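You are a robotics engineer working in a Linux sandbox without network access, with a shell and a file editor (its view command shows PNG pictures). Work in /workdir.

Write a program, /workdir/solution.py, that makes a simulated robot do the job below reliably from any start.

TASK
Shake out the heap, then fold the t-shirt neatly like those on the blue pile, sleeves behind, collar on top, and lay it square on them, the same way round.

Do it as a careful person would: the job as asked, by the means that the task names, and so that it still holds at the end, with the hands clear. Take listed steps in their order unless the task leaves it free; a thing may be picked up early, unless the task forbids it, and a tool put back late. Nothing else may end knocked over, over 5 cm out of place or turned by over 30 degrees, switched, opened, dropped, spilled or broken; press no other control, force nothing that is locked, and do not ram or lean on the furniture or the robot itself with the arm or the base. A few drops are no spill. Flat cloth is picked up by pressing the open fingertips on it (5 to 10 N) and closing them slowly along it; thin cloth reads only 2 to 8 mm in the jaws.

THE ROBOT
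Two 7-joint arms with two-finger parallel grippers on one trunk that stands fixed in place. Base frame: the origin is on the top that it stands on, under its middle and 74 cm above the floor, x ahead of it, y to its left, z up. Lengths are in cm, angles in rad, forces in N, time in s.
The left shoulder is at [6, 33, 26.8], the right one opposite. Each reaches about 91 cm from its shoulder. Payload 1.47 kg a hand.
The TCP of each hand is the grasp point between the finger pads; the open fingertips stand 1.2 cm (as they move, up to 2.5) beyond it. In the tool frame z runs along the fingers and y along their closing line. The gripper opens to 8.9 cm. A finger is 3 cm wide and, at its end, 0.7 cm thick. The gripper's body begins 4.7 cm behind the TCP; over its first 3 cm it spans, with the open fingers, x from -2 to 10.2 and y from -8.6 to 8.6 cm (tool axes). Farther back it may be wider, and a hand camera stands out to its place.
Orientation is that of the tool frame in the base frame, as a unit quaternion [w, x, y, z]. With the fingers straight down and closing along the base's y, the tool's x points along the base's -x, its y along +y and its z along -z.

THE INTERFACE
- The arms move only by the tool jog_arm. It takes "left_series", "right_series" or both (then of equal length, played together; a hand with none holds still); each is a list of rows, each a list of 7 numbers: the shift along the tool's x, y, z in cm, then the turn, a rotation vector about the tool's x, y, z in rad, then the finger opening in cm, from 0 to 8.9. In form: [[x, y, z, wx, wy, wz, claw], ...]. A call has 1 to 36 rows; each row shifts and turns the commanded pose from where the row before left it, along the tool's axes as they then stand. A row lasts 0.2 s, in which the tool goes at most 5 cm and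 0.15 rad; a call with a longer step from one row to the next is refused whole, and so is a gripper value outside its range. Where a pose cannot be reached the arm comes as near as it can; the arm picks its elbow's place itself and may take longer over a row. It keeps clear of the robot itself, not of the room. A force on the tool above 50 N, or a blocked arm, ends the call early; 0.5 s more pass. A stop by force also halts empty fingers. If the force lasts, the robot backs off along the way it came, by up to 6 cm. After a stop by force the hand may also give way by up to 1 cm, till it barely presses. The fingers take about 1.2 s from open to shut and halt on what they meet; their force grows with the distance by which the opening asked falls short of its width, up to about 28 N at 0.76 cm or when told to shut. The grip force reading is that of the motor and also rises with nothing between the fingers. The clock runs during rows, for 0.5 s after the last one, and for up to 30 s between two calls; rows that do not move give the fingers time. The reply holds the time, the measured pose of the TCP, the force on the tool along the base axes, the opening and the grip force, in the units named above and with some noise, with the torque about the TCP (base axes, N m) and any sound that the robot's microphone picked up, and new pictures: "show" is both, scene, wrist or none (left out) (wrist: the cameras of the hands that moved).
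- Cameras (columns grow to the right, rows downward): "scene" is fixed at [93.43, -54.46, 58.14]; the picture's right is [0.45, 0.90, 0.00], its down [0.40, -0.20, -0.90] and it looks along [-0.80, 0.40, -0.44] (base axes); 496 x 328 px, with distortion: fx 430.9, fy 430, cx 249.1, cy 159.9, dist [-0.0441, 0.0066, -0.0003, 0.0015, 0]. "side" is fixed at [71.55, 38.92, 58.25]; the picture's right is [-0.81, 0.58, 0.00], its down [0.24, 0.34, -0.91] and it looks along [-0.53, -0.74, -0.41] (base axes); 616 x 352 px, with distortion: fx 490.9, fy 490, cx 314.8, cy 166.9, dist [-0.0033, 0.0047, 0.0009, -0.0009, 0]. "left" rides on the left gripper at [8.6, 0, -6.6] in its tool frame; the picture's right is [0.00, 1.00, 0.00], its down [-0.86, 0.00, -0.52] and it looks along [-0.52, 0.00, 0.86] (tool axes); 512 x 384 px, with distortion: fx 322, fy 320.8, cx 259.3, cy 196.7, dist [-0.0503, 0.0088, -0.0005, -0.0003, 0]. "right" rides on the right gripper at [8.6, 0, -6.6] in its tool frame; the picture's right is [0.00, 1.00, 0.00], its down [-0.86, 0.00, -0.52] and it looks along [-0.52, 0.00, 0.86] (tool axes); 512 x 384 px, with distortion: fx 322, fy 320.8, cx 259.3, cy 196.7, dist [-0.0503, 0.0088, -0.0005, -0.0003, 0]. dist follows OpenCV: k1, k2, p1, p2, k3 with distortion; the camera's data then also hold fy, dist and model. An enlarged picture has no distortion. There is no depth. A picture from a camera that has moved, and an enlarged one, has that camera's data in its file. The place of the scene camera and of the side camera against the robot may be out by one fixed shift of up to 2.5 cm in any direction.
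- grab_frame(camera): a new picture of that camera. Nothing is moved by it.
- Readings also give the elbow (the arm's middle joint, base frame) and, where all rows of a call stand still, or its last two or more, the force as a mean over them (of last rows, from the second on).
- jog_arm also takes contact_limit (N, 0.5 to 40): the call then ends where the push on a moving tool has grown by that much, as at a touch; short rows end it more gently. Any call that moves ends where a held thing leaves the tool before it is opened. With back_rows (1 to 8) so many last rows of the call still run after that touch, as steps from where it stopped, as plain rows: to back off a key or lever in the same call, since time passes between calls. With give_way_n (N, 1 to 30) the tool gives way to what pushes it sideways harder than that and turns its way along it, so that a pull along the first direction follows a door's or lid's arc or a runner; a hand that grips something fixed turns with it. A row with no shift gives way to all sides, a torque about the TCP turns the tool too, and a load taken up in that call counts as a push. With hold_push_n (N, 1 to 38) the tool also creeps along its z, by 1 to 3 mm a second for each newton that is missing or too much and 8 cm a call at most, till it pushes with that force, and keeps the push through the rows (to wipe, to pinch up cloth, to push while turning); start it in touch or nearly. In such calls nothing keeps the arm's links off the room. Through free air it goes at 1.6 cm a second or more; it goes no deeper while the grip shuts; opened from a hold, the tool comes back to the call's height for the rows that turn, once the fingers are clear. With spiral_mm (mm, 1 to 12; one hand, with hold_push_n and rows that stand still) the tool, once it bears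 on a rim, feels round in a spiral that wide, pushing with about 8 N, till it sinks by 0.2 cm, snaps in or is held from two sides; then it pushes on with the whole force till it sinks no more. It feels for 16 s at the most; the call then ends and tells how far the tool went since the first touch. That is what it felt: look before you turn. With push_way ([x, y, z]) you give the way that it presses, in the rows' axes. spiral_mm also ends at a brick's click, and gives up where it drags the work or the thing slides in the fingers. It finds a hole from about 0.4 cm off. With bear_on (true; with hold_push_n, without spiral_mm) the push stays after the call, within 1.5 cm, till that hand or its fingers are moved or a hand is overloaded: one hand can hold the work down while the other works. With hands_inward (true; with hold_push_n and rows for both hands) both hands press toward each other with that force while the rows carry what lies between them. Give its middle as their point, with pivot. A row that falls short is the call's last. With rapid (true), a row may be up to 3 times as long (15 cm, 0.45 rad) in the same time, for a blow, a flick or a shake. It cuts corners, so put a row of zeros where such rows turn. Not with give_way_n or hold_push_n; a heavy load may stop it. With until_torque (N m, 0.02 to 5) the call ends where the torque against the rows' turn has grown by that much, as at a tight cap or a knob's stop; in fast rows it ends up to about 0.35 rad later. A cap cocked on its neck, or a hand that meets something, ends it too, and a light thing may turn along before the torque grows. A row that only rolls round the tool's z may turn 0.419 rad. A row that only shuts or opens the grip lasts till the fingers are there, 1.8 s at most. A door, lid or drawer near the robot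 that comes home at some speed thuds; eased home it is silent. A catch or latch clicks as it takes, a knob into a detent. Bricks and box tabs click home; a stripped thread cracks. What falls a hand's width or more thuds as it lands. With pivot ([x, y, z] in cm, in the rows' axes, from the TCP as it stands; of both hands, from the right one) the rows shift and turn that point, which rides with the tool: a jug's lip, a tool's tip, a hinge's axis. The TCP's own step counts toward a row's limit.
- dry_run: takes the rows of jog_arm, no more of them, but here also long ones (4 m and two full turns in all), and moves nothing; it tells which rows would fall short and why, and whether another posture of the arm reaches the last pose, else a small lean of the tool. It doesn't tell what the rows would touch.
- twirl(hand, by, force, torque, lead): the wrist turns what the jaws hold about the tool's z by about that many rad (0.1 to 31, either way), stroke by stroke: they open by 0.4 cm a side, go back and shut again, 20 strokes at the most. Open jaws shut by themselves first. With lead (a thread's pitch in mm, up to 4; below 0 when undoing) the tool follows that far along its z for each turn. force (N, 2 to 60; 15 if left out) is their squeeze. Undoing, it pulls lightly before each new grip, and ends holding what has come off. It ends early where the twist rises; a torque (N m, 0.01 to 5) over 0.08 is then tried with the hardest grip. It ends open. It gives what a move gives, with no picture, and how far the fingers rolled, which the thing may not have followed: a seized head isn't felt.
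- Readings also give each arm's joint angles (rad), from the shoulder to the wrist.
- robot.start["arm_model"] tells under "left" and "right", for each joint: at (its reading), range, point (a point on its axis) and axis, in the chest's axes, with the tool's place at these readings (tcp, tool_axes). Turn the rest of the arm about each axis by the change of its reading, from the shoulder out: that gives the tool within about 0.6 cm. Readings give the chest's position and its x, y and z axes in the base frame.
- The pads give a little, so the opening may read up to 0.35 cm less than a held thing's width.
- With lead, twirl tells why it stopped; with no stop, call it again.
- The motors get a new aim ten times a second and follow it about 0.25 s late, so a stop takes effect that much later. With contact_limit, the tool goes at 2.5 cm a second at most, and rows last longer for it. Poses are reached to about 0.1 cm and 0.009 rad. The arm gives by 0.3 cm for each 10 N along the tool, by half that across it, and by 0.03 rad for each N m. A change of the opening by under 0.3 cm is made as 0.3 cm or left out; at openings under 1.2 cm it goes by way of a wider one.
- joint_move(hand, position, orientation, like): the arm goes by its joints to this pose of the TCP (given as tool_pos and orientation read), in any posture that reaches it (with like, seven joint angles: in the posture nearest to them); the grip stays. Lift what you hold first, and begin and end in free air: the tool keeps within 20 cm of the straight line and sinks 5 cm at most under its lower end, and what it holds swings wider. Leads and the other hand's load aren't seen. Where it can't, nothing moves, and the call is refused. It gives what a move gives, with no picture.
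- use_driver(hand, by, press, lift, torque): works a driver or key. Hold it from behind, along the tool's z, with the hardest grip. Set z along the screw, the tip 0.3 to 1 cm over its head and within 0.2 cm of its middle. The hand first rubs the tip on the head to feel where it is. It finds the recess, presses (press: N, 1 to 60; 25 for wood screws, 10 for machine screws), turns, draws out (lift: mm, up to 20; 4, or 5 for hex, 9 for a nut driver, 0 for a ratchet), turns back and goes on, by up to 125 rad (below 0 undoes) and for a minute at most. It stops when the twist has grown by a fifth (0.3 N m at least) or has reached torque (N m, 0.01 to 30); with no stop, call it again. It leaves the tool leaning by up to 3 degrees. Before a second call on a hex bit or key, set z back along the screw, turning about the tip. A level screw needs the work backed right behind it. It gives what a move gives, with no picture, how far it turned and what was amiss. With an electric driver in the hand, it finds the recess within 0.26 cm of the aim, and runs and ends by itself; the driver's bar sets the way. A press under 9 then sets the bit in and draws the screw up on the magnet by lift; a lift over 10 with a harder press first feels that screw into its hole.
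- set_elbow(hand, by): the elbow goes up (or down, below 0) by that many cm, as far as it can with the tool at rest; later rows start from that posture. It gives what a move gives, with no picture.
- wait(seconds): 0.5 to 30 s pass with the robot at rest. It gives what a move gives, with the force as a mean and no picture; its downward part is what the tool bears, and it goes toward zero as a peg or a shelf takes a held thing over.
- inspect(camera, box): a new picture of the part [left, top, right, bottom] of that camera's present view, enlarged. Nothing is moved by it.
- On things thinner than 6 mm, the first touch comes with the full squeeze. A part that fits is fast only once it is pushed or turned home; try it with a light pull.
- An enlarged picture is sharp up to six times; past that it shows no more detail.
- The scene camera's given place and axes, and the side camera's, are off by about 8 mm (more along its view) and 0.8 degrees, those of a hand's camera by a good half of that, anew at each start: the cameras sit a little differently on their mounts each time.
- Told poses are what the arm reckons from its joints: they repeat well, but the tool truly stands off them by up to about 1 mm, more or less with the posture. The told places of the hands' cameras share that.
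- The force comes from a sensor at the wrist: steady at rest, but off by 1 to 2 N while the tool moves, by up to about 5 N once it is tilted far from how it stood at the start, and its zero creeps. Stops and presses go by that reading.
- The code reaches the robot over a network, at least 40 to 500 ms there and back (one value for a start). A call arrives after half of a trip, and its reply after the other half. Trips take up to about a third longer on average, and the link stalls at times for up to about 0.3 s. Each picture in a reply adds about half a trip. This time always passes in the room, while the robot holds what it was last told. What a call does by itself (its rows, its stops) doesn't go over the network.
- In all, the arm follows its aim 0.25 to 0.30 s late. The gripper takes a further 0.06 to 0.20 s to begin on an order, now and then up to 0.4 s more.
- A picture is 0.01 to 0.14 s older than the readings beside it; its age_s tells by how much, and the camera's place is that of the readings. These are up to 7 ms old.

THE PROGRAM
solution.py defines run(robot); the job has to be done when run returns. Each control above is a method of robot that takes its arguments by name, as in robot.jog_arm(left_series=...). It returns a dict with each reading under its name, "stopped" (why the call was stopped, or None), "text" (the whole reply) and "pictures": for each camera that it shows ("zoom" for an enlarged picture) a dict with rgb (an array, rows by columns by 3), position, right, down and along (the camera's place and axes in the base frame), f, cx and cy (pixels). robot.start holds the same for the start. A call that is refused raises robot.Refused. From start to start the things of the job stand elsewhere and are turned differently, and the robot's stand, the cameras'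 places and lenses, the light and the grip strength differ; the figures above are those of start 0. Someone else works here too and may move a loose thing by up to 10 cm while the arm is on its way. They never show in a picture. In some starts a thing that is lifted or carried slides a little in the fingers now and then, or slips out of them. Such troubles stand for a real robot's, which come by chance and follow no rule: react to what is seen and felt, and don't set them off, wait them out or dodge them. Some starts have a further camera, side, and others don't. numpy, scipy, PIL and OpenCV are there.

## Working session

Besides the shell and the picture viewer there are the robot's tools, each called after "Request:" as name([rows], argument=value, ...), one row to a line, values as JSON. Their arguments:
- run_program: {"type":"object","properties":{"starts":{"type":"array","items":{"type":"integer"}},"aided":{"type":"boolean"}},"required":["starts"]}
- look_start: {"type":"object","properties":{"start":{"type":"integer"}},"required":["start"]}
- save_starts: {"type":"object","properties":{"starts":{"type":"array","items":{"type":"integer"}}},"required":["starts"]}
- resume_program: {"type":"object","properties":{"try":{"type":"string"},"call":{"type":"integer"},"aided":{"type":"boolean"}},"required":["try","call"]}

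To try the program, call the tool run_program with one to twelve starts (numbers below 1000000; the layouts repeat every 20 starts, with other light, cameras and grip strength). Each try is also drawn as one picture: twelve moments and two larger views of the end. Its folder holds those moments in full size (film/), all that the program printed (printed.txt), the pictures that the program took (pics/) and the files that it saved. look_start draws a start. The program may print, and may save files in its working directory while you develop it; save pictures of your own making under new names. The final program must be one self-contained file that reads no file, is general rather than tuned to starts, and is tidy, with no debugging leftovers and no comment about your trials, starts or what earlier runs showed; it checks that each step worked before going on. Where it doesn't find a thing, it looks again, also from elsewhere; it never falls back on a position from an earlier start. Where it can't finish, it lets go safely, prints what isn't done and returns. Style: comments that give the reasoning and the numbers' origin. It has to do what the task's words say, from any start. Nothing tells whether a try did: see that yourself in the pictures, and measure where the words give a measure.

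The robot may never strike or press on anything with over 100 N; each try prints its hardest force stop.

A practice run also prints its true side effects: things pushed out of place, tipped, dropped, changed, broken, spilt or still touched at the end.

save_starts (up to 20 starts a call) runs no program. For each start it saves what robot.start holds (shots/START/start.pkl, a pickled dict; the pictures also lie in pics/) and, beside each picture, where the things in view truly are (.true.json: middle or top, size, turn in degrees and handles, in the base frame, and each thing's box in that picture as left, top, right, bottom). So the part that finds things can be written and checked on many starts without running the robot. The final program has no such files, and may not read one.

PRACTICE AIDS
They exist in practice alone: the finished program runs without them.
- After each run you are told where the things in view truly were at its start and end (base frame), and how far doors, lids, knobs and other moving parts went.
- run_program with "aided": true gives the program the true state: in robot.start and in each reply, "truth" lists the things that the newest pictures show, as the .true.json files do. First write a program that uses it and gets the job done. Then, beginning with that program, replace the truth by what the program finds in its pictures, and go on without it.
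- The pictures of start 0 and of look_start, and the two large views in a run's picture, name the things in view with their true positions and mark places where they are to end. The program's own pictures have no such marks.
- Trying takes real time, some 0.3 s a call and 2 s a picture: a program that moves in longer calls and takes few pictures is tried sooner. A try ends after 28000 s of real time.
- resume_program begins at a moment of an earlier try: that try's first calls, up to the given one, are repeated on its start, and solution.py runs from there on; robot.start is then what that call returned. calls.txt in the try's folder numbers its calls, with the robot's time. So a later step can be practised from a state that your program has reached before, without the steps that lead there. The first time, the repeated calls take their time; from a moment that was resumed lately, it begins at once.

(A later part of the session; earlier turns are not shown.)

```bash
cd /workdir/dev; cat e6.py; echo -----; cat mock.py; echo ----; cat armk.py ids.py maps.py pv.py dbg.py; cat ../lg; cat t9.py t10.py
```

```text
VAR = {  # grip u, inset, opening, hem target v, A offset, J opening, tilt
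    0: (19, 1.5, 4.5, 59, 2.5, 4.5, 0.6), 9: (17, 1.0, 3.0, 61, 2.5, 6.0, 0.6), 14: (22, 2.3, 4.5, 58, 3.0, 6.0, 0.0), 17: (19, 0.5, 4.5, 61, 2.0, 4.5, 0.75),
    1: (19, 1.5, 4.5, 59, 2.5, 4.5, 0.6), 2: (17, 1.0, 3.0, 61, 2.5, 6.0, 0.6), 5: (22, 2.3, 4.5, 58, 3.0, 6.0, 0.0), 8: (19, 0.5, 4.5, 61, 2.0, 4.5, 0.75),
    12: (22, 1.0, 3.0, 59, 2.5, 6.0, 0.6), 15: (15, 1.5, 4.5, 59, 4.0, 4.5, 0.6), 19: (19, 2.0, 3.0, 58, 2.0, 3.5, 0.3), 6: (25, 1.5, 4.5, 60, 2.5, 4.5, 0.6)}
TOP = np.array([(0, 64), (4, 64.4), (7, 65.4), (9, 66.5), (14.3, 64.4), (23, 62), (35.5, 56)])


def run(robot):
    b = Acts(robot)
    try:
        trial(b, robot)
    except Trouble as e:
        b.log("TROUBLE", e)


def trial(b, robot):
    sid = start_id(robot)
    grip, inset, opening, hem_v, a_off, j_open, tilt = VAR[sid]
    truth = {"pile": max([t for t in robot.start["truth"] if t["name"].startswith("folded")], key=lambda t: t["centre"][2])}
    def look(h):
        pic = b.snap(h)
        for t in b.shot.get("truth", []):
            if t["name"] == "blue t-shirt":
                truth.update(t)
                b.log("look", h, {k: t[k] for k in ("own_corners", "neck", "lies_open", "top_z")})
            elif t["centre"][2] > 2:
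                truth["pile"] = t
        return pic
    like = [0.3, -0.2, 0, 1.6, 0, 1.3, 0]
    b.swing("right", eye_at([44, -30, 66], 0.0), like)
    b.swing("left", eye_at([44, 12, 62], 1.2), like)
    views = [TopView(look(h), 1.5) for h in HANDS]
    table = table_top(views)
    parts = blobs(views[0].blue | views[1].blue, 100)
    pile, heap = parts[0], parts[1]
    desk = Desk(table, pile)
    _, tip, d = tips(heap)[0]
    aside = eye_at([40, -52, 52], 0.3)
    b.go({"left": eye_at(lift3(tip, 32), angle(outward("left", tip)) + 0.5), "right": aside})
    v = TopView(look("left"), 1.5)
    heap = max(blobs(v.blue), key=lambda m: (m & heap).sum())
    _, tip, d = min(tips(heap)[:2], key=lambda t: np.linalg.norm(t[1] - tip))
    g = tip - 1.2 * d
    b.pinch({"left": (g, easy_yaw("left", g, angle(d), 2 * np.pi) if distance("left", g) < 70 else angle(outward("left", g)))})
    c = GRID[heap].mean(0)
    P = np.array([33, -17.0])
    b.go({"left": to(lift3((g + c) / 2, 25))}, {"left": to(lift3((c + P) / 2, 55), -0.9)}, {"left": to([38, -10, 90])}); b.log("lifted")
    b.shake(["left"], -12 * UP)
    way = unit([0.1, 1])
    b.go({"left": to(lift3(P, 82))}, {"left": to(lift3(P + 32 * way, 52)), "v": 3.5}, {"right": eye_at(lift3(P + 2 * way, 38), 0.3)}); b.log("tip laid")
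    v = TopView(look("right"), 1.0)
    m = max(blobs(v.blue & ~grown(pile, 1.5)), key=lambda m: (m & (np.linalg.norm(GRID - P - 10 * way, axis=-1) < 15)).sum())
    e = outline(m)
    tip = e[np.argmax(np.linalg.norm(e - b.pos("left")[:2], axis=1) - 100 * (np.linalg.norm(e - P, axis=1) > 20))]
    d = unit(tip - GRID[m & (np.linalg.norm(GRID - tip, axis=-1) < 6)].mean(0))
    b.log("tip", tip, d)
    b.pinch({"right": (tip - 1.5 * d, easy_yaw("right", tip, angle(d)))})
    b.go({"right": to(lift3(tip, 30))}, {"left": to([34, 12, 56]), "right": to([34, -56, 56])}); b.log("diag")
    span = b.stretch(88)
    b.shake(HANDS, np.array([8, 0, -6.0]))
    b.snap("scene")
    # tilted lay
    s, cost = desk.for_top_edge()
    b.log("top edge", s.origin, np.degrees(s.collar), cost)
    slope = np.radians(32)
    lay = heading(s.collar + np.pi + np.radians(11))
    along = heading(s.collar + np.pi / 2 + np.radians(11))
    end = s(34.5, 55.5)
    def line(back, z):
        l = lift3(end - back * lay, z)
        return {"left": to(l), "right": to(l + (span - 0.5) * lift3(along * np.cos(slope), np.sin(slope)))}
    zl = 3.0 + (4.0 if sample(desk.off_pile, end) < 8 else 0)
    b.go(line(10, 30), {"n": 4}, {**line(15, 21), "v": 2.5}, {**line(-1, zl), "v": 3}); b.log("top laid")
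    b.go({"right": to(lift3(s(-8, 38), 22)), "v": 3.5}, {"right": to(lift3(s(-8, 40), 10)), "v": 3.5})
    b.release(HANDS)
    b.go({"left": eye_at(lift3(s(0, 60), 46), 0.0), "right": aside})
    pic = look("left")
    v = TopView(pic, 0.3)
    m = blobs(v.blue & ~grown(pile, 1.5))[0]
    depth = depth_in(m)
    us = np.arange(-22, 22.1, 1.0)
    vs = np.interp(np.abs(us), *TOP.T)
    neck = np.array(truth["neck"][:2])
    def res(x):
        q = Pose2(x[:2], x[2])
        return np.r_[sample(depth, q(us[:, None], vs[:, None])), 0.5 * (x[:2] - neck)]
    fit = min((optimize.least_squares(res, [*neck, s.collar + a], loss="soft_l1") for a in (-0.3, 0, 0.3)), key=lambda r: r.cost)
    top = Pose2(fit.x[:2], fit.x[2])
    b.log("fit", np.round(fit.x, 2), round(fit.cost, 1))
    spots = {}
    for h in HANDS:
        u = SIDE[h] * grip
        vv = np.interp(grip, *TOP.T) + np.arange(4, -5, -0.1)
        edge = vv[np.argmax(sample(depth, top(u, vv[:, None])) > 0)]
        yaw = top.collar + np.pi / 2 if h == "left" or sid % 2 else top.collar - np.pi / 2
        spots[h] = (top(u, edge - inset), easy_yaw(h, top(u, edge), yaw, 2 * np.pi))
        b.log("edge", h, round(edge, 1))
    grip_v = np.interp(grip, *TOP.T) - inset
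    b.pinch(spots, opening)
    span = np.linalg.norm(b.pos("left") - b.pos("right"))
    turned = {h: b.yaw[h] - top.collar for h in HANDS}
    def held(q, back, z, wide=0.0):
        return {h: to(lift3(q(SIDE[h] * (span + wide) / 2, grip_v - back), z), q.collar + turned[h], way=-q.up) for h in HANDS}
    top.collar = float(top.collar)
    mid = Pose2([36, -12], np.pi)
    b.go(held(top, 6, 25), held(mid, 0, 70, 0.5)); b.log("shoulders")
    b.shake(HANDS, np.array([8, 0, -3.0]))
    look("scene")
    f, cost = desk.for_cross_fold(grip)
    b.log("cross fold", f.origin, np.degrees(f.collar), cost)
    D = grip_v + 1.5
    h0 = grip_v - hem_v
    fold = hem_v / 2 + 2
    b.go(held(f, h0, D + 3, 0.5), {"n": 5}, {**held(f, h0, D - 1, 0.5), "v": 2}, {**held(f, h0 + fold, D - 1 - fold, 0.5), "v": 3})
    b.log("hem down"); look("right")
    b.go({**held(f, 12, 15, 0.5), "v": 3}); look("right")
    b.go({**held(f, 0, 3.5, 0.5), "v": 2.5}); b.log("crossed"); look("right")
    b.release(HANDS)
    b.go({"left": eye_at(lift3(f(0, 48), 52), easy_yaw("left", f(0, 48), f.collar + np.pi, 2 * np.pi)), "right": aside})
    pic = look("left")
    oc = np.array(truth["own_corners"])[:, :2]
    neck = np.array(truth["neck"][:2])
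    q = Pose2(neck, f.collar)
    uv = np.c_[(oc - neck) @ q.across, 64 + (oc - neck) @ q.up]
    hem = uv[:2][np.argsort(uv[:2, 0])]
    v_hem = np.interp(-14.3, *hem.T)
    v = TopView(pic, 0.5)
    depth = depth_in(blobs(v.blue & ~grown(pile, 1.0))[0])
    vv = np.arange(45, 15, -0.1)
    v_fold = vv[np.argmax(sample(depth, q(-14.3, vv[:, None])) < 0)]
    b.log("uv", np.round(uv, 1).tolist(), "hem %.1f fold %.1f" % (v_hem, v_fold))
    va, vb = min(v_hem, 63) - a_off, v_fold + 2.2
    p = Pose2(truth["pile"]["centre"][:2], np.radians(truth["pile"]["yaw"] + 90))
    p = Pose2(p.origin + p.up * ((64 - (66.5 + v_fold) / 2)), p.collar)
    near = "right" if p.collar > np.radians(160) else "left"
    at_v = {near: va, OTHER[near]: vb}
    spots = {h: (q(-14.0, at_v[h]), easy_yaw(h, q(-14, at_v[h]), q.collar)) for h in HANDS}
    b.pinch(spots, j_open, 0.8)
    turned = {h: b.yaw[h] - q.collar for h in HANDS}
    def ridge(q, u, z, lean=0.0):
        return {h: to(lift3(q(u, at_v[h] + (0.3 if h == near else -0.3)), z), q.collar + turned[h], lean * q.across * (h == "right" or lean == tilt), way=q.across) for h in HANDS}
    b.go({**ridge(q, -12, 12), "v": 2.5}, {**ridge(q, 0, 35), "v": 3.5}, ridge(q, 0, 57, 0.01)); b.log("J lifted")
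    look("scene")
    top_z, H = 3.9, 50.5
    b.go(ridge(p, -7.5, top_z + H + 3, 0.61), {"n": 6}); b.log("J over"); look("scene")
    b.go({**ridge(p, -7.5, top_z + H - 1, 0.61), "v": 2}, {**ridge(p, 15, top_z + 29, 1.0), "v": 3}); b.log("J turn"); look("scene")
    b.go({**ridge(p, -9, top_z + 7, tilt), "v": 3}, {**ridge(p, -14.0, top_z + 3.0, tilt), "v": 2}); b.log("J laid")
    back = {h: b.pos(h) - 5 * b.rot(h)[:, 2] for h in HANDS}
    b.go({h: to(claw=2.5) for h in HANDS}, {**{h: to(back[h], lean=tilt * p.across) for h in HANDS}, "v": 1.5}, {h: to(back[h] + 12 * UP) for h in HANDS})
    b.go({"right": to([30, -30, 35], 0.0, claw=OPEN), "left": to(b.pos("left") + 15 * UP)}, {"left": eye_at(lift3(p(0, 48), 46), p.collar - np.pi / 2)})
    look("left")
    b.log("pile", truth["pile"]["centre"], truth["pile"]["yaw"])
-----
import sys,os,inspect
src=open(sys.argv[1]).read(); exec(src)
for f in ('armk','dbg'): exec(open(f'/workdir/dev/{f}.py').read())
os.makedirs('/tmp/mock',exist_ok=True); os.chdir('/tmp/mock')
def segd(a,b,c,d):
    t=np.linspace(0,1,8)[:,None]; return np.linalg.norm((a+t*(b-a))[:,None]-(c+t*(d-c))[None],axis=-1).min()
SH=[(24,0),(24,41),(31,40),(35.5,56),(23,62),(14.3,64.4),(9,66.5),(0,64)]
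SH=SH+[(-u,v) for u,v in SH[::-1]]
class Mock:
    class Refused(Exception): pass
    def __init__(s,sid):
        s.sid=sid; s.start=d=pickle.load(open(f'/workdir/shots/{sid}/start.pkl','rb')); s.r=dict(d); s.n=0
        s.A={h:Arm(d['arm_model'][h],np.array(d['chest position'])) for h in HANDS}
        s.q={h:np.array(d[h+'_joint angles']) for h in HANDS}
        s.P={h:s.A[h].forward(s.q[h])[:2] for h in HANDS}
        V=[TopView(load(pics(f'004_start{sid}',c)[1]),1.5) for c in HANDS]
        s.table=table_top(V); s.pile,s.heap=blobs(V[0].blue|V[1].blue,100)[:2]
        T=sum([json.load(open(f))['things'] for f in glob.glob(f'/workdir/shots/{sid}/pics/*.true.json')],[])
        s.pt=max([t for t in T if t['name'].startswith('folded')],key=lambda t:t['centre'][2])
        s.start['truth']=[s.pt]
        s.panel=(np.array([.08,-.94,-.33]),-66.3) if s.pt['yaw']<60 else (np.array([.75,-.574,-.326]),-57.)
    def out(s):
        for h in HANDS:
            p,R=s.P[h]; x,y,z,w=Rotation.from_matrix(R).as_quat()
            s.r[h+'_tool_pos']=p.tolist(); s.r[h+'_orientation']=[w,x,y,z]; s.r[h+'_elbow']=s.A[h].forward(s.q[h])[2][3].tolist()
        s.r['stopped']=None; return dict(s.r)
    def check(s):
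        C={}
        for h in HANDS:
            at,M,pts,_=s.A[h].forward(s.q[h]); C[h]=[pts[0],pts[3],pts[5],pts[6],at-5*M[:,2]]
        pan=min(s.panel[0]@p-s.panel[1] for p in C['left'][1:])
        gap=min(segd(*C['left'][i:i+2],*C['right'][j:j+2]) for i in range(4) for j in range(4))
        pole=min(segd(*C[h][i:i+2],np.zeros(3),100*UP) for i in range(4) for h in HANDS)
        return pan,gap,pole
    def jog_arm(s,left_series=None,right_series=None,**kw):
        ser={'left':left_series,'right':right_series}; worst={h:0 for h in HANDS}; cl=[]; dq=0
        for i in range(len(left_series or right_series)):
            for h in HANDS:
                if ser[h]:
                    r=np.array(ser[h][i]); p,R=s.P[h]; k=3 if kw.get('rapid') else 1
                    assert np.linalg.norm(r[:3])<=5*k and np.linalg.norm(r[3:6])<=.15*k
                    s.P[h]=(p+R@r[:3],R@Rotation.from_rotvec(r[3:6]).as_matrix())
                    q0=s.q[h].copy(); q0[2]*=0.9
                    q,e=s.A[h].solve(*s.P[h],q0,25); dq=max(dq,np.abs(q-s.q[h]).max()/k); s.q[h]=q; worst[h]=max(worst[h],e)
            cl.append(s.check())
            if 'contact_limit' in kw and np.linalg.norm(s.P['left'][0]-s.P['right'][0])>78.4: break
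        cl=np.min(cl,0); s.n+=1
        bad=max(worst.values())>0.5 or cl[0]<17.5 or cl[1]<19 or cl[2]<12 or dq>0.4
        if bad: print('  call',s.n,'line',[f.lineno for f in inspect.stack() if f.function in('trial',)],'ik',{h[0]:round(w,1) for h,w in worst.items()},'panel %.0f gap %.0f pole %.0f'%tuple(cl),'dq %.2f'%dq,*[np.round(s.P[h][0]).astype(int) for h in HANDS])
        return s.out()
    def joint_move(s,hand,position,orientation,like):
        w,x,y,z=orientation; s.P[hand]=(np.array(position),Rotation.from_quat([x,y,z,w]).as_matrix())
        s.q[hand],e=s.A[hand].solve(*s.P[hand],like,200)
        print('  swing',hand,round(e,1),np.round(s.q[hand],1),np.round(s.check()))
        return s.out()
    def grab_frame(s,camera):
        L=[f for f in inspect.stack() if f.function=='trial'][0].frame.f_locals
        if camera=='scene': return dict(s.out(),pictures={camera:None})
        p,R=s.P[camera]; pic=dict(s.start['pictures'][camera])
        pic.update(position=p+R@CAM_AT,right=R[:,1],down=R@[-.856,0,-.517],along=R@[-.517,0,.856])
        im=np.zeros(GRID.shape[:2]+(3,),np.uint8); im[:]=(140,90,50); im[s.table]=190; im[s.pile]=(50,70,170)
        t=dict(name='blue t-shirt',own_corners=[],neck=[],lies_open=0,top_z=0)
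        if 'f' in L:
            q=L['f']; m=fill([q(u,max(v,29.5)) for u,v in SH]); t.update(neck=q(0,64).tolist(),own_corners=[q(u,v).tolist() for u,v in((24,59),(-24,59),(35,56),(-35,56))])
        elif 's' in L: q=L['s']; m=fill([q(u,max(v,35)) for u,v in SH]); t.update(neck=q(0,64).tolist())
        elif 'P' in L: m=fill([(33,-20),(40,-5),(40,5),(26,5),(26,-5)])
        else: m=s.heap
        im[m]=(50,70,170)
        uv=np.stack(np.meshgrid(np.arange(512),np.arange(384)),-1).reshape(-1,2); r=rays(pic,uv)
        xy=((pic['position']+r*((1-pic['position'][2])/np.minimum(r[:,2],-.01))[:,None])[:,:2]-ORIGIN)*PX
        xy=xy.reshape(384,512,2).astype(np.float32)
        pic['rgb']=cv2.remap(im,xy[...,0],xy[...,1],cv2.INTER_LINEAR,borderValue=(140,90,50))
        return dict(s.out(),pictures={camera:pic},truth=[t,s.pt])
for sid in map(int,sys.argv[2:]):
    print(sid); open('log.txt','w'); run(Mock(sid))
----
class Arm:
    def __init__(self, model, chest):
        self.at = np.array(model["at"])
        self.range = np.array(model["range"])
        self.point = np.array(model["point"]) + chest
        self.axis = np.array([unit(a) for a in model["axis"]])
        self.tcp = np.array(model["tcp"]) + chest
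        self.axes = np.array(model["tool_axes"]).T
        self.shoulder = self.point[0]

    def forward(self, q):
        R, t = np.eye(3), np.zeros(3)
        pts, axs = [], []
        for p, a, d in zip(self.point, self.axis, np.asarray(q) - self.at):
            pts.append(R @ p + t)
            axs.append(R @ a)
            K = np.array([[0, -a[2], a[1]], [a[2], 0, -a[0]], [-a[1], a[0], 0]])
            J = np.eye(3) + np.sin(d) * K + (1 - np.cos(d)) * K @ K
            t = t + R @ (p - J @ p)
            R = R @ J
        return R @ self.tcp + t, R @ self.axes, np.array(pts), np.array(axs)

    def solve(self, p, R, q, rounds=60):
        q = np.array(q, float)
        for _ in range(rounds):
            at, M, pts, axs = self.forward(q)
            err = np.r_[p - at, 30 * Rotation.from_matrix(R @ M.T).as_rotvec()]
            if np.linalg.norm(err) < 0.05:
                break
            J = np.vstack([np.cross(axs, at - pts).T, 30 * axs.T])
            step = J.T @ np.linalg.solve(J @ J.T + 4 * np.eye(6), err)
            q = np.clip(q + step * min(1, 0.3 / np.abs(step).max()), self.range[:, 0] + 0.05, self.range[:, 1] - 0.05)
        return q, float(np.linalg.norm(err))


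IDS = {0: (46.23, -2.25), 1: (45.05, 10.35), 2: (38.15, 9.07), 3: (36.82, 13.23), 4: (45.38, -9.03), 5: (37.19, 12.31), 6: (44.72, 12.04), 7: (36.55, 14.25), 8: (38.62, 6.38), 9: (31.93, -2.9), 10: (37.07, 12.6), 11: (37.02, 12.73), 12: (38.2, 8.7), 13: (37.35, 11.74), 14: (46.19, -2.53), 15: (38.33, 8.21), 16: (38.17, 8.67), 17: (38.68, -6.13), 18: (36.62, 13.82), 19: (37.68, 10.63)}
def start_id(robot):
    p = robot.start['left_tool_pos']
    return min(IDS, key=lambda s: abs(IDS[s][0]-p[0])+abs(IDS[s][1]-p[1]))

for f in ('base','see','acts','dbg'): exec(open('/workdir/dev/'+f+'.py').read())
def world(sid):
    V=[TopView(load(pics(f'004_start{sid}',c)[1]),1.5) for c in HANDS]
    table=table_top(V); pile,heap=blobs(V[0].blue|V[1].blue,100)[:2]
    return table,pile,heap
def base_img(table,pile):
    im=np.zeros(GRID.shape[:2]+(3,),np.uint8); im[:]=(90,60,40); im[table]=190; im[pile]=(50,70,170)
    for c,r in (((0,0),5.5),((6,33),6.5),((6,-33),6.5)): cv2.circle(im,px(c),int(r*PX),(255,255,255),-1)
    for h in HANDS:
        for r in (21,70): cv2.circle(im,px(SHOULDER[h]),int(r*PX),(255,0,0) if h=='right' else (0,120,0),1)
    return im
if __name__=='__main__':
    ims=[]
    S=(0,9,14,17,4,1,2,8)
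    for s in S:
        t,p,h=world(s); im=base_img(t,p); cont(im,h,(0,0,0)); ims.append(show(im))
    save('../v/o.jpg',montage(ims,4,(420,345),S))
import sys
for f in ('base','see','acts','dbg'): exec(open('/workdir/dev/'+f+'.py').read())
# pv.py cols width run:from[:to[:cam]] ...
cols,w=int(sys.argv[1]),int(sys.argv[2]); ims=[];labs=[]
for a in sys.argv[3:]:
    r,*x=a.split(':'); lo=int(x[0]); hi=int(x[1]) if len(x)>1 and x[1] else 999; cam=x[2] if len(x)>2 else ''
    r=r.replace('_','_start')
    for f in sorted(glob.glob(f'/workdir/runs/{r}/pics/*{cam}.png')):
        n=f.split('/')[-1]
        if lo<=int(n[:3])<=hi: ims.append(load(f)['rgb']); labs.append(r[9:]+' '+n[:-4])
save('/workdir/v/o.jpg',montage(ims,cols,(w,w*3//4),labs))
import sys; sys.path.insert(0,'/workdir'); sys.path.insert(0,'/workdir/dev')
import tools, glob, pickle, json
from tools import load, save, montage
def disp(im):
    "map image -> display (x up, y left)"
    return np.ascontiguousarray(im.transpose(1,0,*range(2,im.ndim))[::-1,::-1])
def px(xy): return tuple(int(round(v)) for v in (np.asarray(xy)[:2]-ORIGIN)*PX)
def cont(im,mask,col):
    cv2.drawContours(im,cv2.findContours(mask.astype(np.uint8),cv2.RETR_LIST,cv2.CHAIN_APPROX_NONE)[0],-1,col,1)
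def show(im): return tools.grid(disp(im),-20,95,-70,70)
def pics(run,cam): return sorted(glob.glob(f'/workdir/runs/{run}/pics/*_{cam}.png'))
#!/bin/bash
# lg RUN STARTS... : compact log
r=$1; shift
for s in "$@"; do echo == $s; sed -E 's/ f\[[^]]*\]//g; s/^\[t ([0-9]+)\.[0-9] w [0-9]+\] /\1 /; s/, /,/g' /workdir/runs/${r}_start$s/log.txt | cut -c1-${W:-300}; done
for f in ('base','see','acts','dbg'): exec(open(f+'.py').read())
def pv(pic,c,yaw,z,half=26,s=12):
    q=Pose2(c,np.radians(yaw+90)); t=(np.arange(2*half*s)+.5)/s-half
    U,V=np.meshgrid(t,-t); P=q.origin+U[...,None]*q.across+V[...,None]*q.up
    uv=project(pic,lift3(P,z)).astype(np.float32); im=cv2.remap(pic['rgb'],uv[...,0],uv[...,1],cv2.INTER_CUBIC)
    k=lambda u,v:(int((u+half)*s),int((half-v)*s))
    cv2.rectangle(im,k(-14.3,18.6),k(14.3,-18.6),(255,255,0),1); cv2.rectangle(im,k(-16.8,21.1),k(16.8,-21.1),(255,0,0),1)
    return im
if __name__=='__main__':
    a=pv(load('../runs/013_start5/pics/092_left.png'),(36.1,28.3),94,5.5)
    b=pv(load(pics('010_start5','left')[1]),(36.1,28.3),94,3.5)
    c=cv2.resize(load('../runs/013_start5/pics/093_scene.png')['rgb'][120:328,290:496],(624,624),interpolation=cv2.INTER_CUBIC)
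    save('../v/o.jpg',montage([a,b,c],3,(540,540)))
for f in ('base','see','acts','dbg'): exec(open(f+'.py').read())
def pv(pic,q,z,u0=-32,u1=32,v0=44,v1=70,s=13):
    U,V=np.meshgrid(u0+(np.arange((u1-u0)*s)+.5)/s,v1-(np.arange((v1-v0)*s)+.5)/s); P=q(U[...,None],V[...,None])
    uv=project(pic,lift3(P,z)).astype(np.float32); im=cv2.remap(pic['rgb'],uv[...,0],uv[...,1],cv2.INTER_CUBIC)
    for u in range(u0+2,u1,5): cv2.line(im,((u-u0)*s,0),((u-u0)*s,8),(255,0,0),1); cv2.putText(im,str(u),((u-u0)*s-8,20),0,.35,(0,0,0),1)
    for v in range(v0,v1,2): cv2.line(im,(0,(v1-v)*s),(8,(v1-v)*s),(255,0,0),1); cv2.putText(im,str(v),(10,(v1-v)*s+4),0,.35,(0,0,0),1)
    return im
if __name__=='__main__':
  ims=[]
  for f,n,a in (('013_start5/pics/064_left',(22.6,-13.3),176),('013_start5/pics/077_left',(24.8,-4.7),177),('012_start12/pics/062_left',(24.5,-12.5),180),('010_start19/pics/031_left',(27.5,-4.9),192)):
    pic=load(f'../runs/{f}.png'); q=Pose2(n,np.radians(a)); ims.append(pv(pic,q,0.3))
    d=depth_in(blobs(TopView(pic,0.3).blue)[0]); vv=np.arange(70,45,-.05)
    print([round(float(vv[np.argmax(sample(d,q(u,vv[:,None]))>0)]),1) for u in (-26,-23,-20,-17,-14,-11,-9,-8,-7,-6,-4,-2,0,2,4,6,7,8,9,11,14,17,20,23)])
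  save('../v/o.jpg',montage(ims,2))
```

```bash
cd /workdir; cat tools.py; ls runs | tr '\n' ' '; W=200 ./lg 005 5 | sed -E 's/ e\[[^]]*\]//g' | cut -c1-220
```

```text
import numpy as np, cv2, json, pickle, glob
def load(png):
    j=json.load(open(png[:-4]+'.json')); p={k:(np.array(v,float) if isinstance(v,list) else v) for k,v in j.items()}
    p['rgb']=cv2.imread(png)[:,:,::-1].copy(); return p
def project(p,P):
    P=np.asarray(P,float); d=P-p['position']
    z=d@p['along']; zz=np.where(z>1e-3,z,np.nan); x=d@p['right']/zz; y=d@p['down']/zz
    k=p.get('dist'); 
    if k is not None:
        r2=x*x+y*y; g=1+k[0]*r2+k[1]*r2*r2+k[4]*r2**3
        bad=r2>2.5
        x,y=x*g+2*k[2]*x*y+k[3]*(r2+2*x*x), y*g+k[2]*(r2+2*y*y)+2*k[3]*x*y
        x=np.where(bad,np.nan,x)
    return np.stack([p['cx']+p['f']*x,p['cy']+p.get('fy',p['f'])*y],-1)
def ortho(p,x0=-30,x1=100,y0=-75,y1=75,s=4,z=0):
    xs=x1-(np.arange(int((x1-x0)*s))+.5)/s; ys=y1-(np.arange(int((y1-y0)*s))+.5)/s
    X,Y=np.meshgrid(xs,ys,indexing='ij'); uv=np.nan_to_num(project(p,np.stack([X,Y,np.full_like(X,z)],-1)),nan=-9).astype(np.float32)
    return cv2.remap(p['rgb'],uv[...,0],uv[...,1],cv2.INTER_LINEAR)
def grid(im,x0=-30,x1=100,y0=-75,y1=75,s=4):
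    im=im.copy(); o=im.copy()
    for x in range(int(np.ceil(x0/10))*10,int(x1)+1,10):
        r=int((x1-x)*s); cv2.line(o,(0,r),(im.shape[1],r),(0,255,0),1); cv2.putText(im,str(x),(2,r-2),0,.35,(255,255,0),1)
    for y in range(int(np.ceil(y0/10))*10,int(y1)+1,10):
        c=int((y1-y)*s); cv2.line(o,(c,0),(c,im.shape[0]),(0,255,0),1); cv2.putText(im,str(y),(c+2,10),0,.35,(255,255,0),1)
    return cv2.addWeighted(im,.75,o,.25,0)
def save(name,im): cv2.imwrite(name,np.ascontiguousarray(im[:,:,::-1]))
def montage(ims,cols,size=None,labels=None):
    size=size or ims[0].shape[1::-1]; out=[]
    for i,im in enumerate(ims):
        if im.ndim==2: im=np.dstack([im]*3)
        k=min(size[0]/im.shape[1],size[1]/im.shape[0]); r=cv2.resize(im,(int(im.shape[1]*k),int(im.shape[0]*k)),interpolation=cv2.INTER_AREA if k<1 else cv2.INTER_CUBIC)
        t=np.zeros((size[1],size[0],3),np.uint8); t[:r.shape[0],:r.shape[1]]=r
        if labels is not None: cv2.putText(t,str(labels[i]),(4,16),0,.5,(0,0,0),3); cv2.putText(t,str(labels[i]),(4,16),0,.5,(255,255,0),1)
        out.append(t)
    while len(out)%cols: out.append(np.zeros_like(out[0]))
    return np.vstack([np.hstack(out[i:i+cols]) for i in range(0,len(out),cols)])
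002_start1 003_start1 003_start2 003_start3 003_start5 003_start6 003_start7 004_start0 004_start1 004_start12 004_start14 004_start15 004_start17 004_start19 004_start2 004_start4 004_start5 004_start8 004_start9 005_start0 005_start1 005_start12 005_start2 005_start5 005_start9 006_start9 007_start0 007_start1 007_start5 007_start9 008_start12 008_start8 008_start9 009_start12 009_start8 009_start9 010_start0 010_start1 010_start12 010_start14 010_start15 010_start17 010_start19 010_start2 010_start5 010_start6 010_start8 010_start9 011_start5 012_start12 013_start5 == 5
11 look right {'own_corners': [[61.1,-9.5,0.4],[50.6,-12.4,0.2],[59.5,2.5,1.2],[58.6,-16.3,0.1]],'neck': [40.5,-7.4,0.4],'lies_open': 0.12} | l [36.6,31.3,54.5] o8.89 r [47.8,-7.4,36.0] o8.89 stopped 
14 over | l [36.6,31.2,54.6] o8.89 r [58.0,2.0,3.6] o4.52 
18 pinched | l [36.6,31.2,54.5] o8.89 r [58.1,2.2,3.0] o0.39 
23 lifted | l [36.6,31.3,54.6] o8.89 r [38.5,-14.9,89.8] o0.35 
26 shaken | l [36.6,31.3,54.5] o8.89 r [38.5,-14.8,89.8] o0.35 
26 look left {'own_corners': [[34.8,-12.3,12.2],[45.6,-15.0,34.0],[40.7,-14.0,91.2],[46.3,-18.6,23.4]],'neck': [34.9,-15.8,57.6],'lies_open': 0.07} | l [36.6,31.3,54.5] o8.89 r [38.5,-14.8,89.8] o0.35
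26 hang 79.1 | l [36.6,31.3,54.5] o8.89 r [38.5,-14.8,89.8] o0.35 
31 tip laid | l [36.6,31.3,54.5] o8.89 r [38.4,-33.0,51.1] o0.35 
34 look left {'own_corners': [[22.9,0.8,0.2],[39.8,-24.7,1.4],[39.9,-32.5,48.9],[40.7,-15.2,0.1]],'neck': [33.5,-37.0,17.0],'lies_open': 0.18} | l [29.1,-1.4,30.0] o8.89 r [38.4,-33.0,51.1] o0.35 
34 tip [23.   1.5] [-0.09429865  0.99554395] | l [29.1,-1.4,30.0] o8.89 r [38.4,-33.0,51.1] o0.35 
38 over | l [23.3,0.1,3.0] o4.52 r [38.4,-33.0,51.1] o0.35 
47 pinched | l [23.4,-0.1,2.6] o0.35 r [38.4,-33.0,51.1] o0.35 
51 diag | l [31.8,28.4,57.8] o0.35 r [32.0,-44.5,58.0] o0.35 
54 stretched 81.0 | l [31.9,32.5,57.8] o0.35 r [32.0,-48.5,58.0] o0.35 stopped in row 11 (left hand): the force on the tool changed by as much as was asked; the commanded pose now lies on the row's li
56 shaken | l [31.7,32.5,57.9] o0.35 r [32.0,-48.5,58.0] o0.35 
61 flap laid | l [53.8,14.7,15.7] o0.35 r [53.8,-30.4,16.0] o0.35 
63 released | l [53.8,14.8,25.8] o3.98 r [53.8,-30.4,16.0] o0.35 
65 look left {'own_corners': [[58.7,9.9,2.2],[42.6,-3.3,0.6],[55.4,-29.8,13.8],[33.4,2.6,0.2]],'neck': [45.2,-32.3,0.2],'lies_open': 0.3} | l [27.6,3.1,37.9] o8.89 r [53.8,-30.4,16.0] o0.35 
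69 over | l [34.5,2.2,3.0] o4.56 r [53.8,-30.4,16.0] o0.35 
77 pinched | l [34.6,2.1,2.7] o0.43 r [53.8,-30.4,16.0] o0.35 
81 sleeves | l [34.0,17.9,63.7] o0.39 r [33.9,-44.1,64.0] o0.35 
83 stretched 67.8 | l [34.0,20.9,63.6] o0.39 r [34.0,-47.0,64.0] o0.39 stopped in row 8 (right hand): the force on the tool changed by as much as was asked; the commanded pose now lies on the row's li
85 shaken | l [34.0,20.9,63.7] o0.39 r [33.9,-47.1,64.0] o0.31 
91 hem laid | l [55.1,9.7,13.8] o0.39 r [55.3,-35.5,14.1] o0.31 
94 released | l [55.0,9.8,23.8] o4.02 r [55.2,-35.5,24.1] o4.06 
97 look left {'own_corners': [[25.8,9.9,0.4],[27.7,-37.4,0.2],[59.7,-39.9,0.6],[54.2,18.7,5.8]],'neck': [57.5,-14.0,0.6],'lies_open': 0.53} | l [33.0,-9.7,48.0] o8.89 r [34.1,-37.4,49.1] o8.89 
102 over | l [27.0,8.5,3.0] o4.49 r [28.9,-35.7,2.9] o4.49 
110 pinched | l [27.1,8.2,2.7] o0.27 r [29.0,-35.8,2.7] o0.39 
114 hem held | l [38.0,5.9,69.8] o0.23 r [37.9,-31.7,69.8] o0.35 
118 stretched 48.7 | l [37.9,11.5,69.6] o0.27 r [37.9,-37.3,69.7] o0.39 stopped in row 14 (right hand): the force on the tool changed by as much as was asked; the commanded pose now lies on the row's 
120 shaken | l [37.8,11.5,69.9] o0.27 r [37.6,-37.2,69.8] o0.39 
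128 laid away | l [76.0,13.8,9.0] o0.27 r [76.0,-34.1,9.0] o0.35 
130 released | l [76.0,14.0,18.7] o3.98 r [75.9,-34.3,18.8] o4.02 
133 look left {'own_corners': [[70.5,6.8,-18.2],[69.3,-36.9,-17.0],[27.5,-37.9,1.6],[28.2,9.6,0.8]],'neck': [21.0,-12.4,0.2],'lies_open': 0.66} | l [42.2,-9.7,51.8] o8.89 r [34.0,-37.6,48.9] o8.89 
```

```bash
cd /workdir/dev; python3 pv.py 4 400 005_5:0 && cp ../v/o.jpg ../v/a.jpg; python3 pv.py 4 400 005_9:0 && cp ../v/o.jpg ../v/b.jpg; for s in 0 1 2 9 12; do W=260 ../lg 005 $s | sed -E 's/ e\[[^]]*\]//g' | grep -E "==|look|stretched|STOP|SHORT" | cut -c1-190; done
```

```text
== 0
10 look right {'own_corners': [[40.4,-31.2,0.5],[30.9,-26.1,0.2],[47.7,-21.5,1.2],[33.9,-34.5,0.1]],'neck': [27.1,-15.4,0.4],'lies_open': 0.12} | l [36.8,30.4,55.4] o8.88 r [41.2,-20.3,39.3]
26 look left {'own_corners': [[34.8,-8.3,13.6],[43.7,-15.0,34.9],[40.8,-13.9,90.7],[46.5,-16.0,24.1]],'neck': [35.6,-18.1,58.1],'lies_open': 0.07} | l [36.8,30.4,55.3] o8.88 r [38.1,-15.1,89
35 look left {'own_corners': [[17.2,-7.9,1.2],[31.2,-30.3,0.2],[33.6,-32.7,50.8],[33.6,-18.4,0.1]],'neck': [28.4,-38.9,21.8],'lies_open': 0.14} | l [23.4,-1.2,30.0] o8.88 r [32.3,-33.0,53.7]
48 stretched 78.3 | l [32.2,31.1,57.9] o0.65 r [32.1,-47.2,58.1] o0.47 stopped in row 6 (left hand): the force on the tool changed by as much as was asked; the commanded pose now lies on the
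60 look left {'own_corners': [[48.0,18.8,4.8],[38.1,-2.1,1.7],[51.2,-30.6,13.1],[34.1,4.6,0.1]],'neck': [42.9,-28.9,0.2],'lies_open': 0.29} | l [23.9,3.6,37.9] o8.88 r [49.9,-30.9,16.0] o0.4
83 stretched 69.7 | l [34.5,32.6,63.8] o0.00 r [34.0,-37.1,64.0] o0.45 stopped in row 8 (left hand): the held thing left the tool; the commanded pose is now the measured one
96 look left {'own_corners': [[26.0,-34.1,0.1],[26.9,-28.3,0.1],[50.7,-33.2,-15.8],[29.2,-39.7,0.1]],'neck': [31.5,-34.3,7.5],'lies_open': 0.15} | l [30.7,1.0,48.0] o8.88 r [34.0,-37.4,49.1]
111 stretched 54.0 | l [37.7,25.1,70.0] o0.00 r [37.9,-28.9,69.8] o0.00 
127 look left {'own_corners': [[26.0,-34.1,0.1],[26.9,-28.3,0.1],[50.7,-33.2,-15.8],[29.2,-39.7,0.1]],'neck': [31.5,-34.3,7.5],'lies_open': 0.15} | l [42.1,0.6,51.9] o8.88 r [34.0,-37.3,49.0
== 1
25 look right {'own_corners': [[56.3,-9.4,0.5],[45.8,-12.1,0.2],[55.1,2.6,1.2],[53.7,-16.3,0.1]],'neck': [35.8,-6.8,0.4],'lies_open': 0.12} | l [35.5,38.2,51.7] o8.89 r [51.0,1.8,21.8] o8.89
41 look left {'own_corners': [[32.3,-10.4,11.7],[37.3,-8.9,33.6],[39.7,-14.4,89.5],[41.6,-13.9,21.9]],'neck': [39.9,-24.1,57.0],'lies_open': 0.07} | l [35.5,38.2,51.7] o8.89 r [38.0,-15.1,89
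50 look left {'own_corners': [[22.6,-5.3,1.1],[26.9,-20.9,3.7],[38.4,-33.1,50.6],[35.1,-18.4,0.1]],'neck': [37.2,-39.4,19.3],'lies_open': 0.14} | l [29.0,-1.6,29.9] o8.89 r [38.3,-33.1,52.4]
65 stretched 78.4 | l [31.8,31.4,57.9] o0.65 r [32.1,-47.1,58.1] o0.47 stopped in row 7 (right hand): the force on the tool changed by as much as was asked; the commanded pose now lies on th
78 look left {'own_corners': [[53.6,17.9,4.5],[43.1,-2.4,1.2],[54.0,-30.6,14.2],[38.9,5.7,0.1]],'neck': [45.7,-29.2,0.2],'lies_open': 0.28} | l [27.7,3.1,37.9] o8.89 r [53.9,-30.5,16.0] o0.4
92 stretched 65.1 | l [34.3,19.2,63.7] o0.36 r [34.2,-45.9,64.0] o0.47 stopped in row 6 (right hand): the force on the tool changed by as much as was asked; the commanded pose now lies on th
106 look left {'own_corners': [[31.4,13.0,1.3],[30.3,-32.6,0.2],[52.8,-42.1,-3.0],[50.8,12.5,3.7]],'neck': [54.2,-16.2,0.6],'lies_open': 0.46} | l [32.7,-9.7,47.7] o8.89 r [34.2,-37.4,49.2] 
132 stretched 54.0 | l [33.9,16.2,11.1] o3.25 r [32.6,-37.7,10.3] o0.36 
153 look left {'own_corners': [[85.3,-47.8,-73.8],[51.8,-58.8,-73.7],[83.9,-44.4,-73.9],[76.8,-30.2,-73.8]],'neck': [80.1,-36.0,-73.9],'lies_open': 0.2} | l [42.5,-10.0,51.9] o8.89 r [34.0,-
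== 2
20 look right {'own_corners': [[57.1,-8.4,0.5],[46.7,-11.5,0.2],[55.4,3.5,1.2],[54.7,-15.4,0.1]],'neck': [36.5,-6.6,0.4],'lies_open': 0.12} | l [35.4,38.2,51.7] o8.87 r [50.4,3.5,21.9] o8.87
34 look left {'own_corners': [[34.1,-12.9,12.3],[44.4,-15.9,34.2],[40.9,-13.6,89.8],[45.3,-15.3,22.8]],'neck': [36.2,-21.2,57.3],'lies_open': 0.07} | l [35.4,38.2,51.7] o8.87 r [38.4,-14.8,8
42 look left {'own_corners': [[25.1,-3.4,0.4],[36.2,-25.2,0.2],[38.4,-33.0,47.6],[38.5,-14.9,0.1]],'neck': [34.3,-38.9,17.3],'lies_open': 0.15} | l [28.9,-1.7,30.0] o8.87 r [38.1,-32.9,50.4]
55 stretched 79.6 | l [32.1,31.6,58.0] o0.32 r [32.2,-47.9,58.0] o0.49 stopped in row 10 (left hand): the force on the tool changed by as much as was asked; the commanded pose now lies on th
66 look left {'own_corners': [[64.7,20.0,-5.6],[42.3,-3.0,0.7],[54.3,-30.6,13.3],[33.8,2.7,0.1]],'neck': [45.5,-32.2,0.2],'lies_open': 0.3} | l [27.6,3.2,37.8] o8.87 r [54.0,-30.5,16.1] o0.4
82 stretched 66.4 | l [34.1,20.1,63.8] o0.43 r [34.1,-46.3,64.0] o0.49 stopped in row 7 (right hand): the force on the tool changed by as much as was asked; the commanded pose now lies on th
94 look left {'own_corners': [[29.3,5.6,0.2],[26.5,-37.6,0.6],[49.7,-42.8,-5.2],[53.7,18.5,1.3]],'neck': [54.9,-16.6,0.9],'lies_open': 0.52} | l [32.8,-9.7,47.8] o8.87 r [34.3,-37.4,49.0] o8
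112 stretched 41.5 | l [38.0,7.7,69.6] o0.41 r [38.2,-33.8,69.7] o0.49 stopped in row 6 (right hand): the force on the tool changed by as much as was asked; the commanded pose now lies on th
127 look left {'own_corners': [[50.3,10.4,3.2],[55.4,-30.3,0.9],[62.6,-28.8,-0.9],[59.9,13.5,1.0]],'neck': [62.4,-1.5,-13.0],'lies_open': 0.33} | l [42.5,-10.1,51.8] o8.87 r [34.1,-37.4,49.0
== 9
9 look right {'own_corners': [[42.2,-36.5,0.5],[32.1,-32.5,0.2],[48.2,-26.1,1.2],[36.0,-40.5,0.1]],'neck': [27.1,-22.3,0.4],'lies_open': 0.12} | l [38.2,21.6,58.8] o8.88 r [38.6,-21.4,57.9] 
25 look left {'own_corners': [[33.8,-12.3,12.3],[45.3,-13.3,34.4],[40.7,-13.6,90.5],[46.5,-14.5,23.4]],'neck': [36.6,-19.9,57.7],'lies_open': 0.07} | l [38.2,21.6,58.8] o8.88 r [38.0,-14.7,8
== 12
10 look right {'own_corners': [[56.1,-12.7,0.5],[45.4,-14.3,0.2],[56.0,-0.6,1.2],[52.9,-19.2,0.1]],'neck': [36.0,-8.2,0.4],'lies_open': 0.12} | l [36.6,31.2,54.4] o8.88 r [46.4,-8.5,36.2] o8
25 look left {'own_corners': [[32.9,-16.6,12.3],[38.1,-11.3,34.0],[40.2,-13.8,89.7],[44.1,-13.9,22.6]],'neck': [38.1,-22.1,57.1],'lies_open': 0.07} | l [36.6,31.2,54.4] o8.88 r [37.8,-15.0,8
32 look left {'own_corners': [[26.7,-4.0,0.2],[33.2,-21.2,1.7],[38.7,-32.9,46.9],[37.5,-12.6,0.1]],'neck': [35.8,-38.7,16.6],'lies_open': 0.14} | l [29.0,-1.6,29.9] o8.88 r [38.4,-32.9,49.5]
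47 stretched 79.8 | l [32.0,31.7,57.8] o0.36 r [32.0,-48.1,57.9] o0.44 stopped in row 11 (left hand): the force on the tool changed by as much as was asked; the commanded pose now lies on th
58 look left {'own_corners': [[58.6,17.1,4.1],[43.2,-3.2,1.0],[54.4,-30.6,13.5],[35.6,3.2,0.1]],'neck': [44.4,-32.2,0.2],'lies_open': 0.28} | l [27.7,3.2,38.0] o8.88 r [54.0,-30.7,16.0] o0.4
71 stretched 66.8 | l [34.1,20.3,63.7] o0.36 r [34.0,-46.4,64.0] o0.40 stopped in row 8 (right hand): the force on the tool changed by as much as was asked; the commanded pose now lies on th
83 look left {'own_corners': [[26.9,10.2,0.2],[27.7,-37.3,0.2],[50.0,-41.2,-7.0],[52.0,14.5,5.5]],'neck': [55.4,-16.3,0.7],'lies_open': 0.51} | l [33.0,-9.6,47.9] o8.88 r [34.0,-37.4,48.9] o
98 stretched 47.6 | l [38.1,10.6,69.6] o0.32 r [38.5,-36.9,69.7] o0.36 stopped in row 13 (left hand): the force on the tool changed by as much as was asked; the commanded pose now lies on th
113 look left {'own_corners': [[55.2,13.5,1.1],[54.9,-32.3,2.3],[60.9,-35.8,0.1],[63.4,13.1,1.8]],'neck': [59.3,-9.0,0.2],'lies_open': 0.44} | l [42.5,-9.9,51.9] o8.88 r [34.2,-37.4,49.0] o8
```

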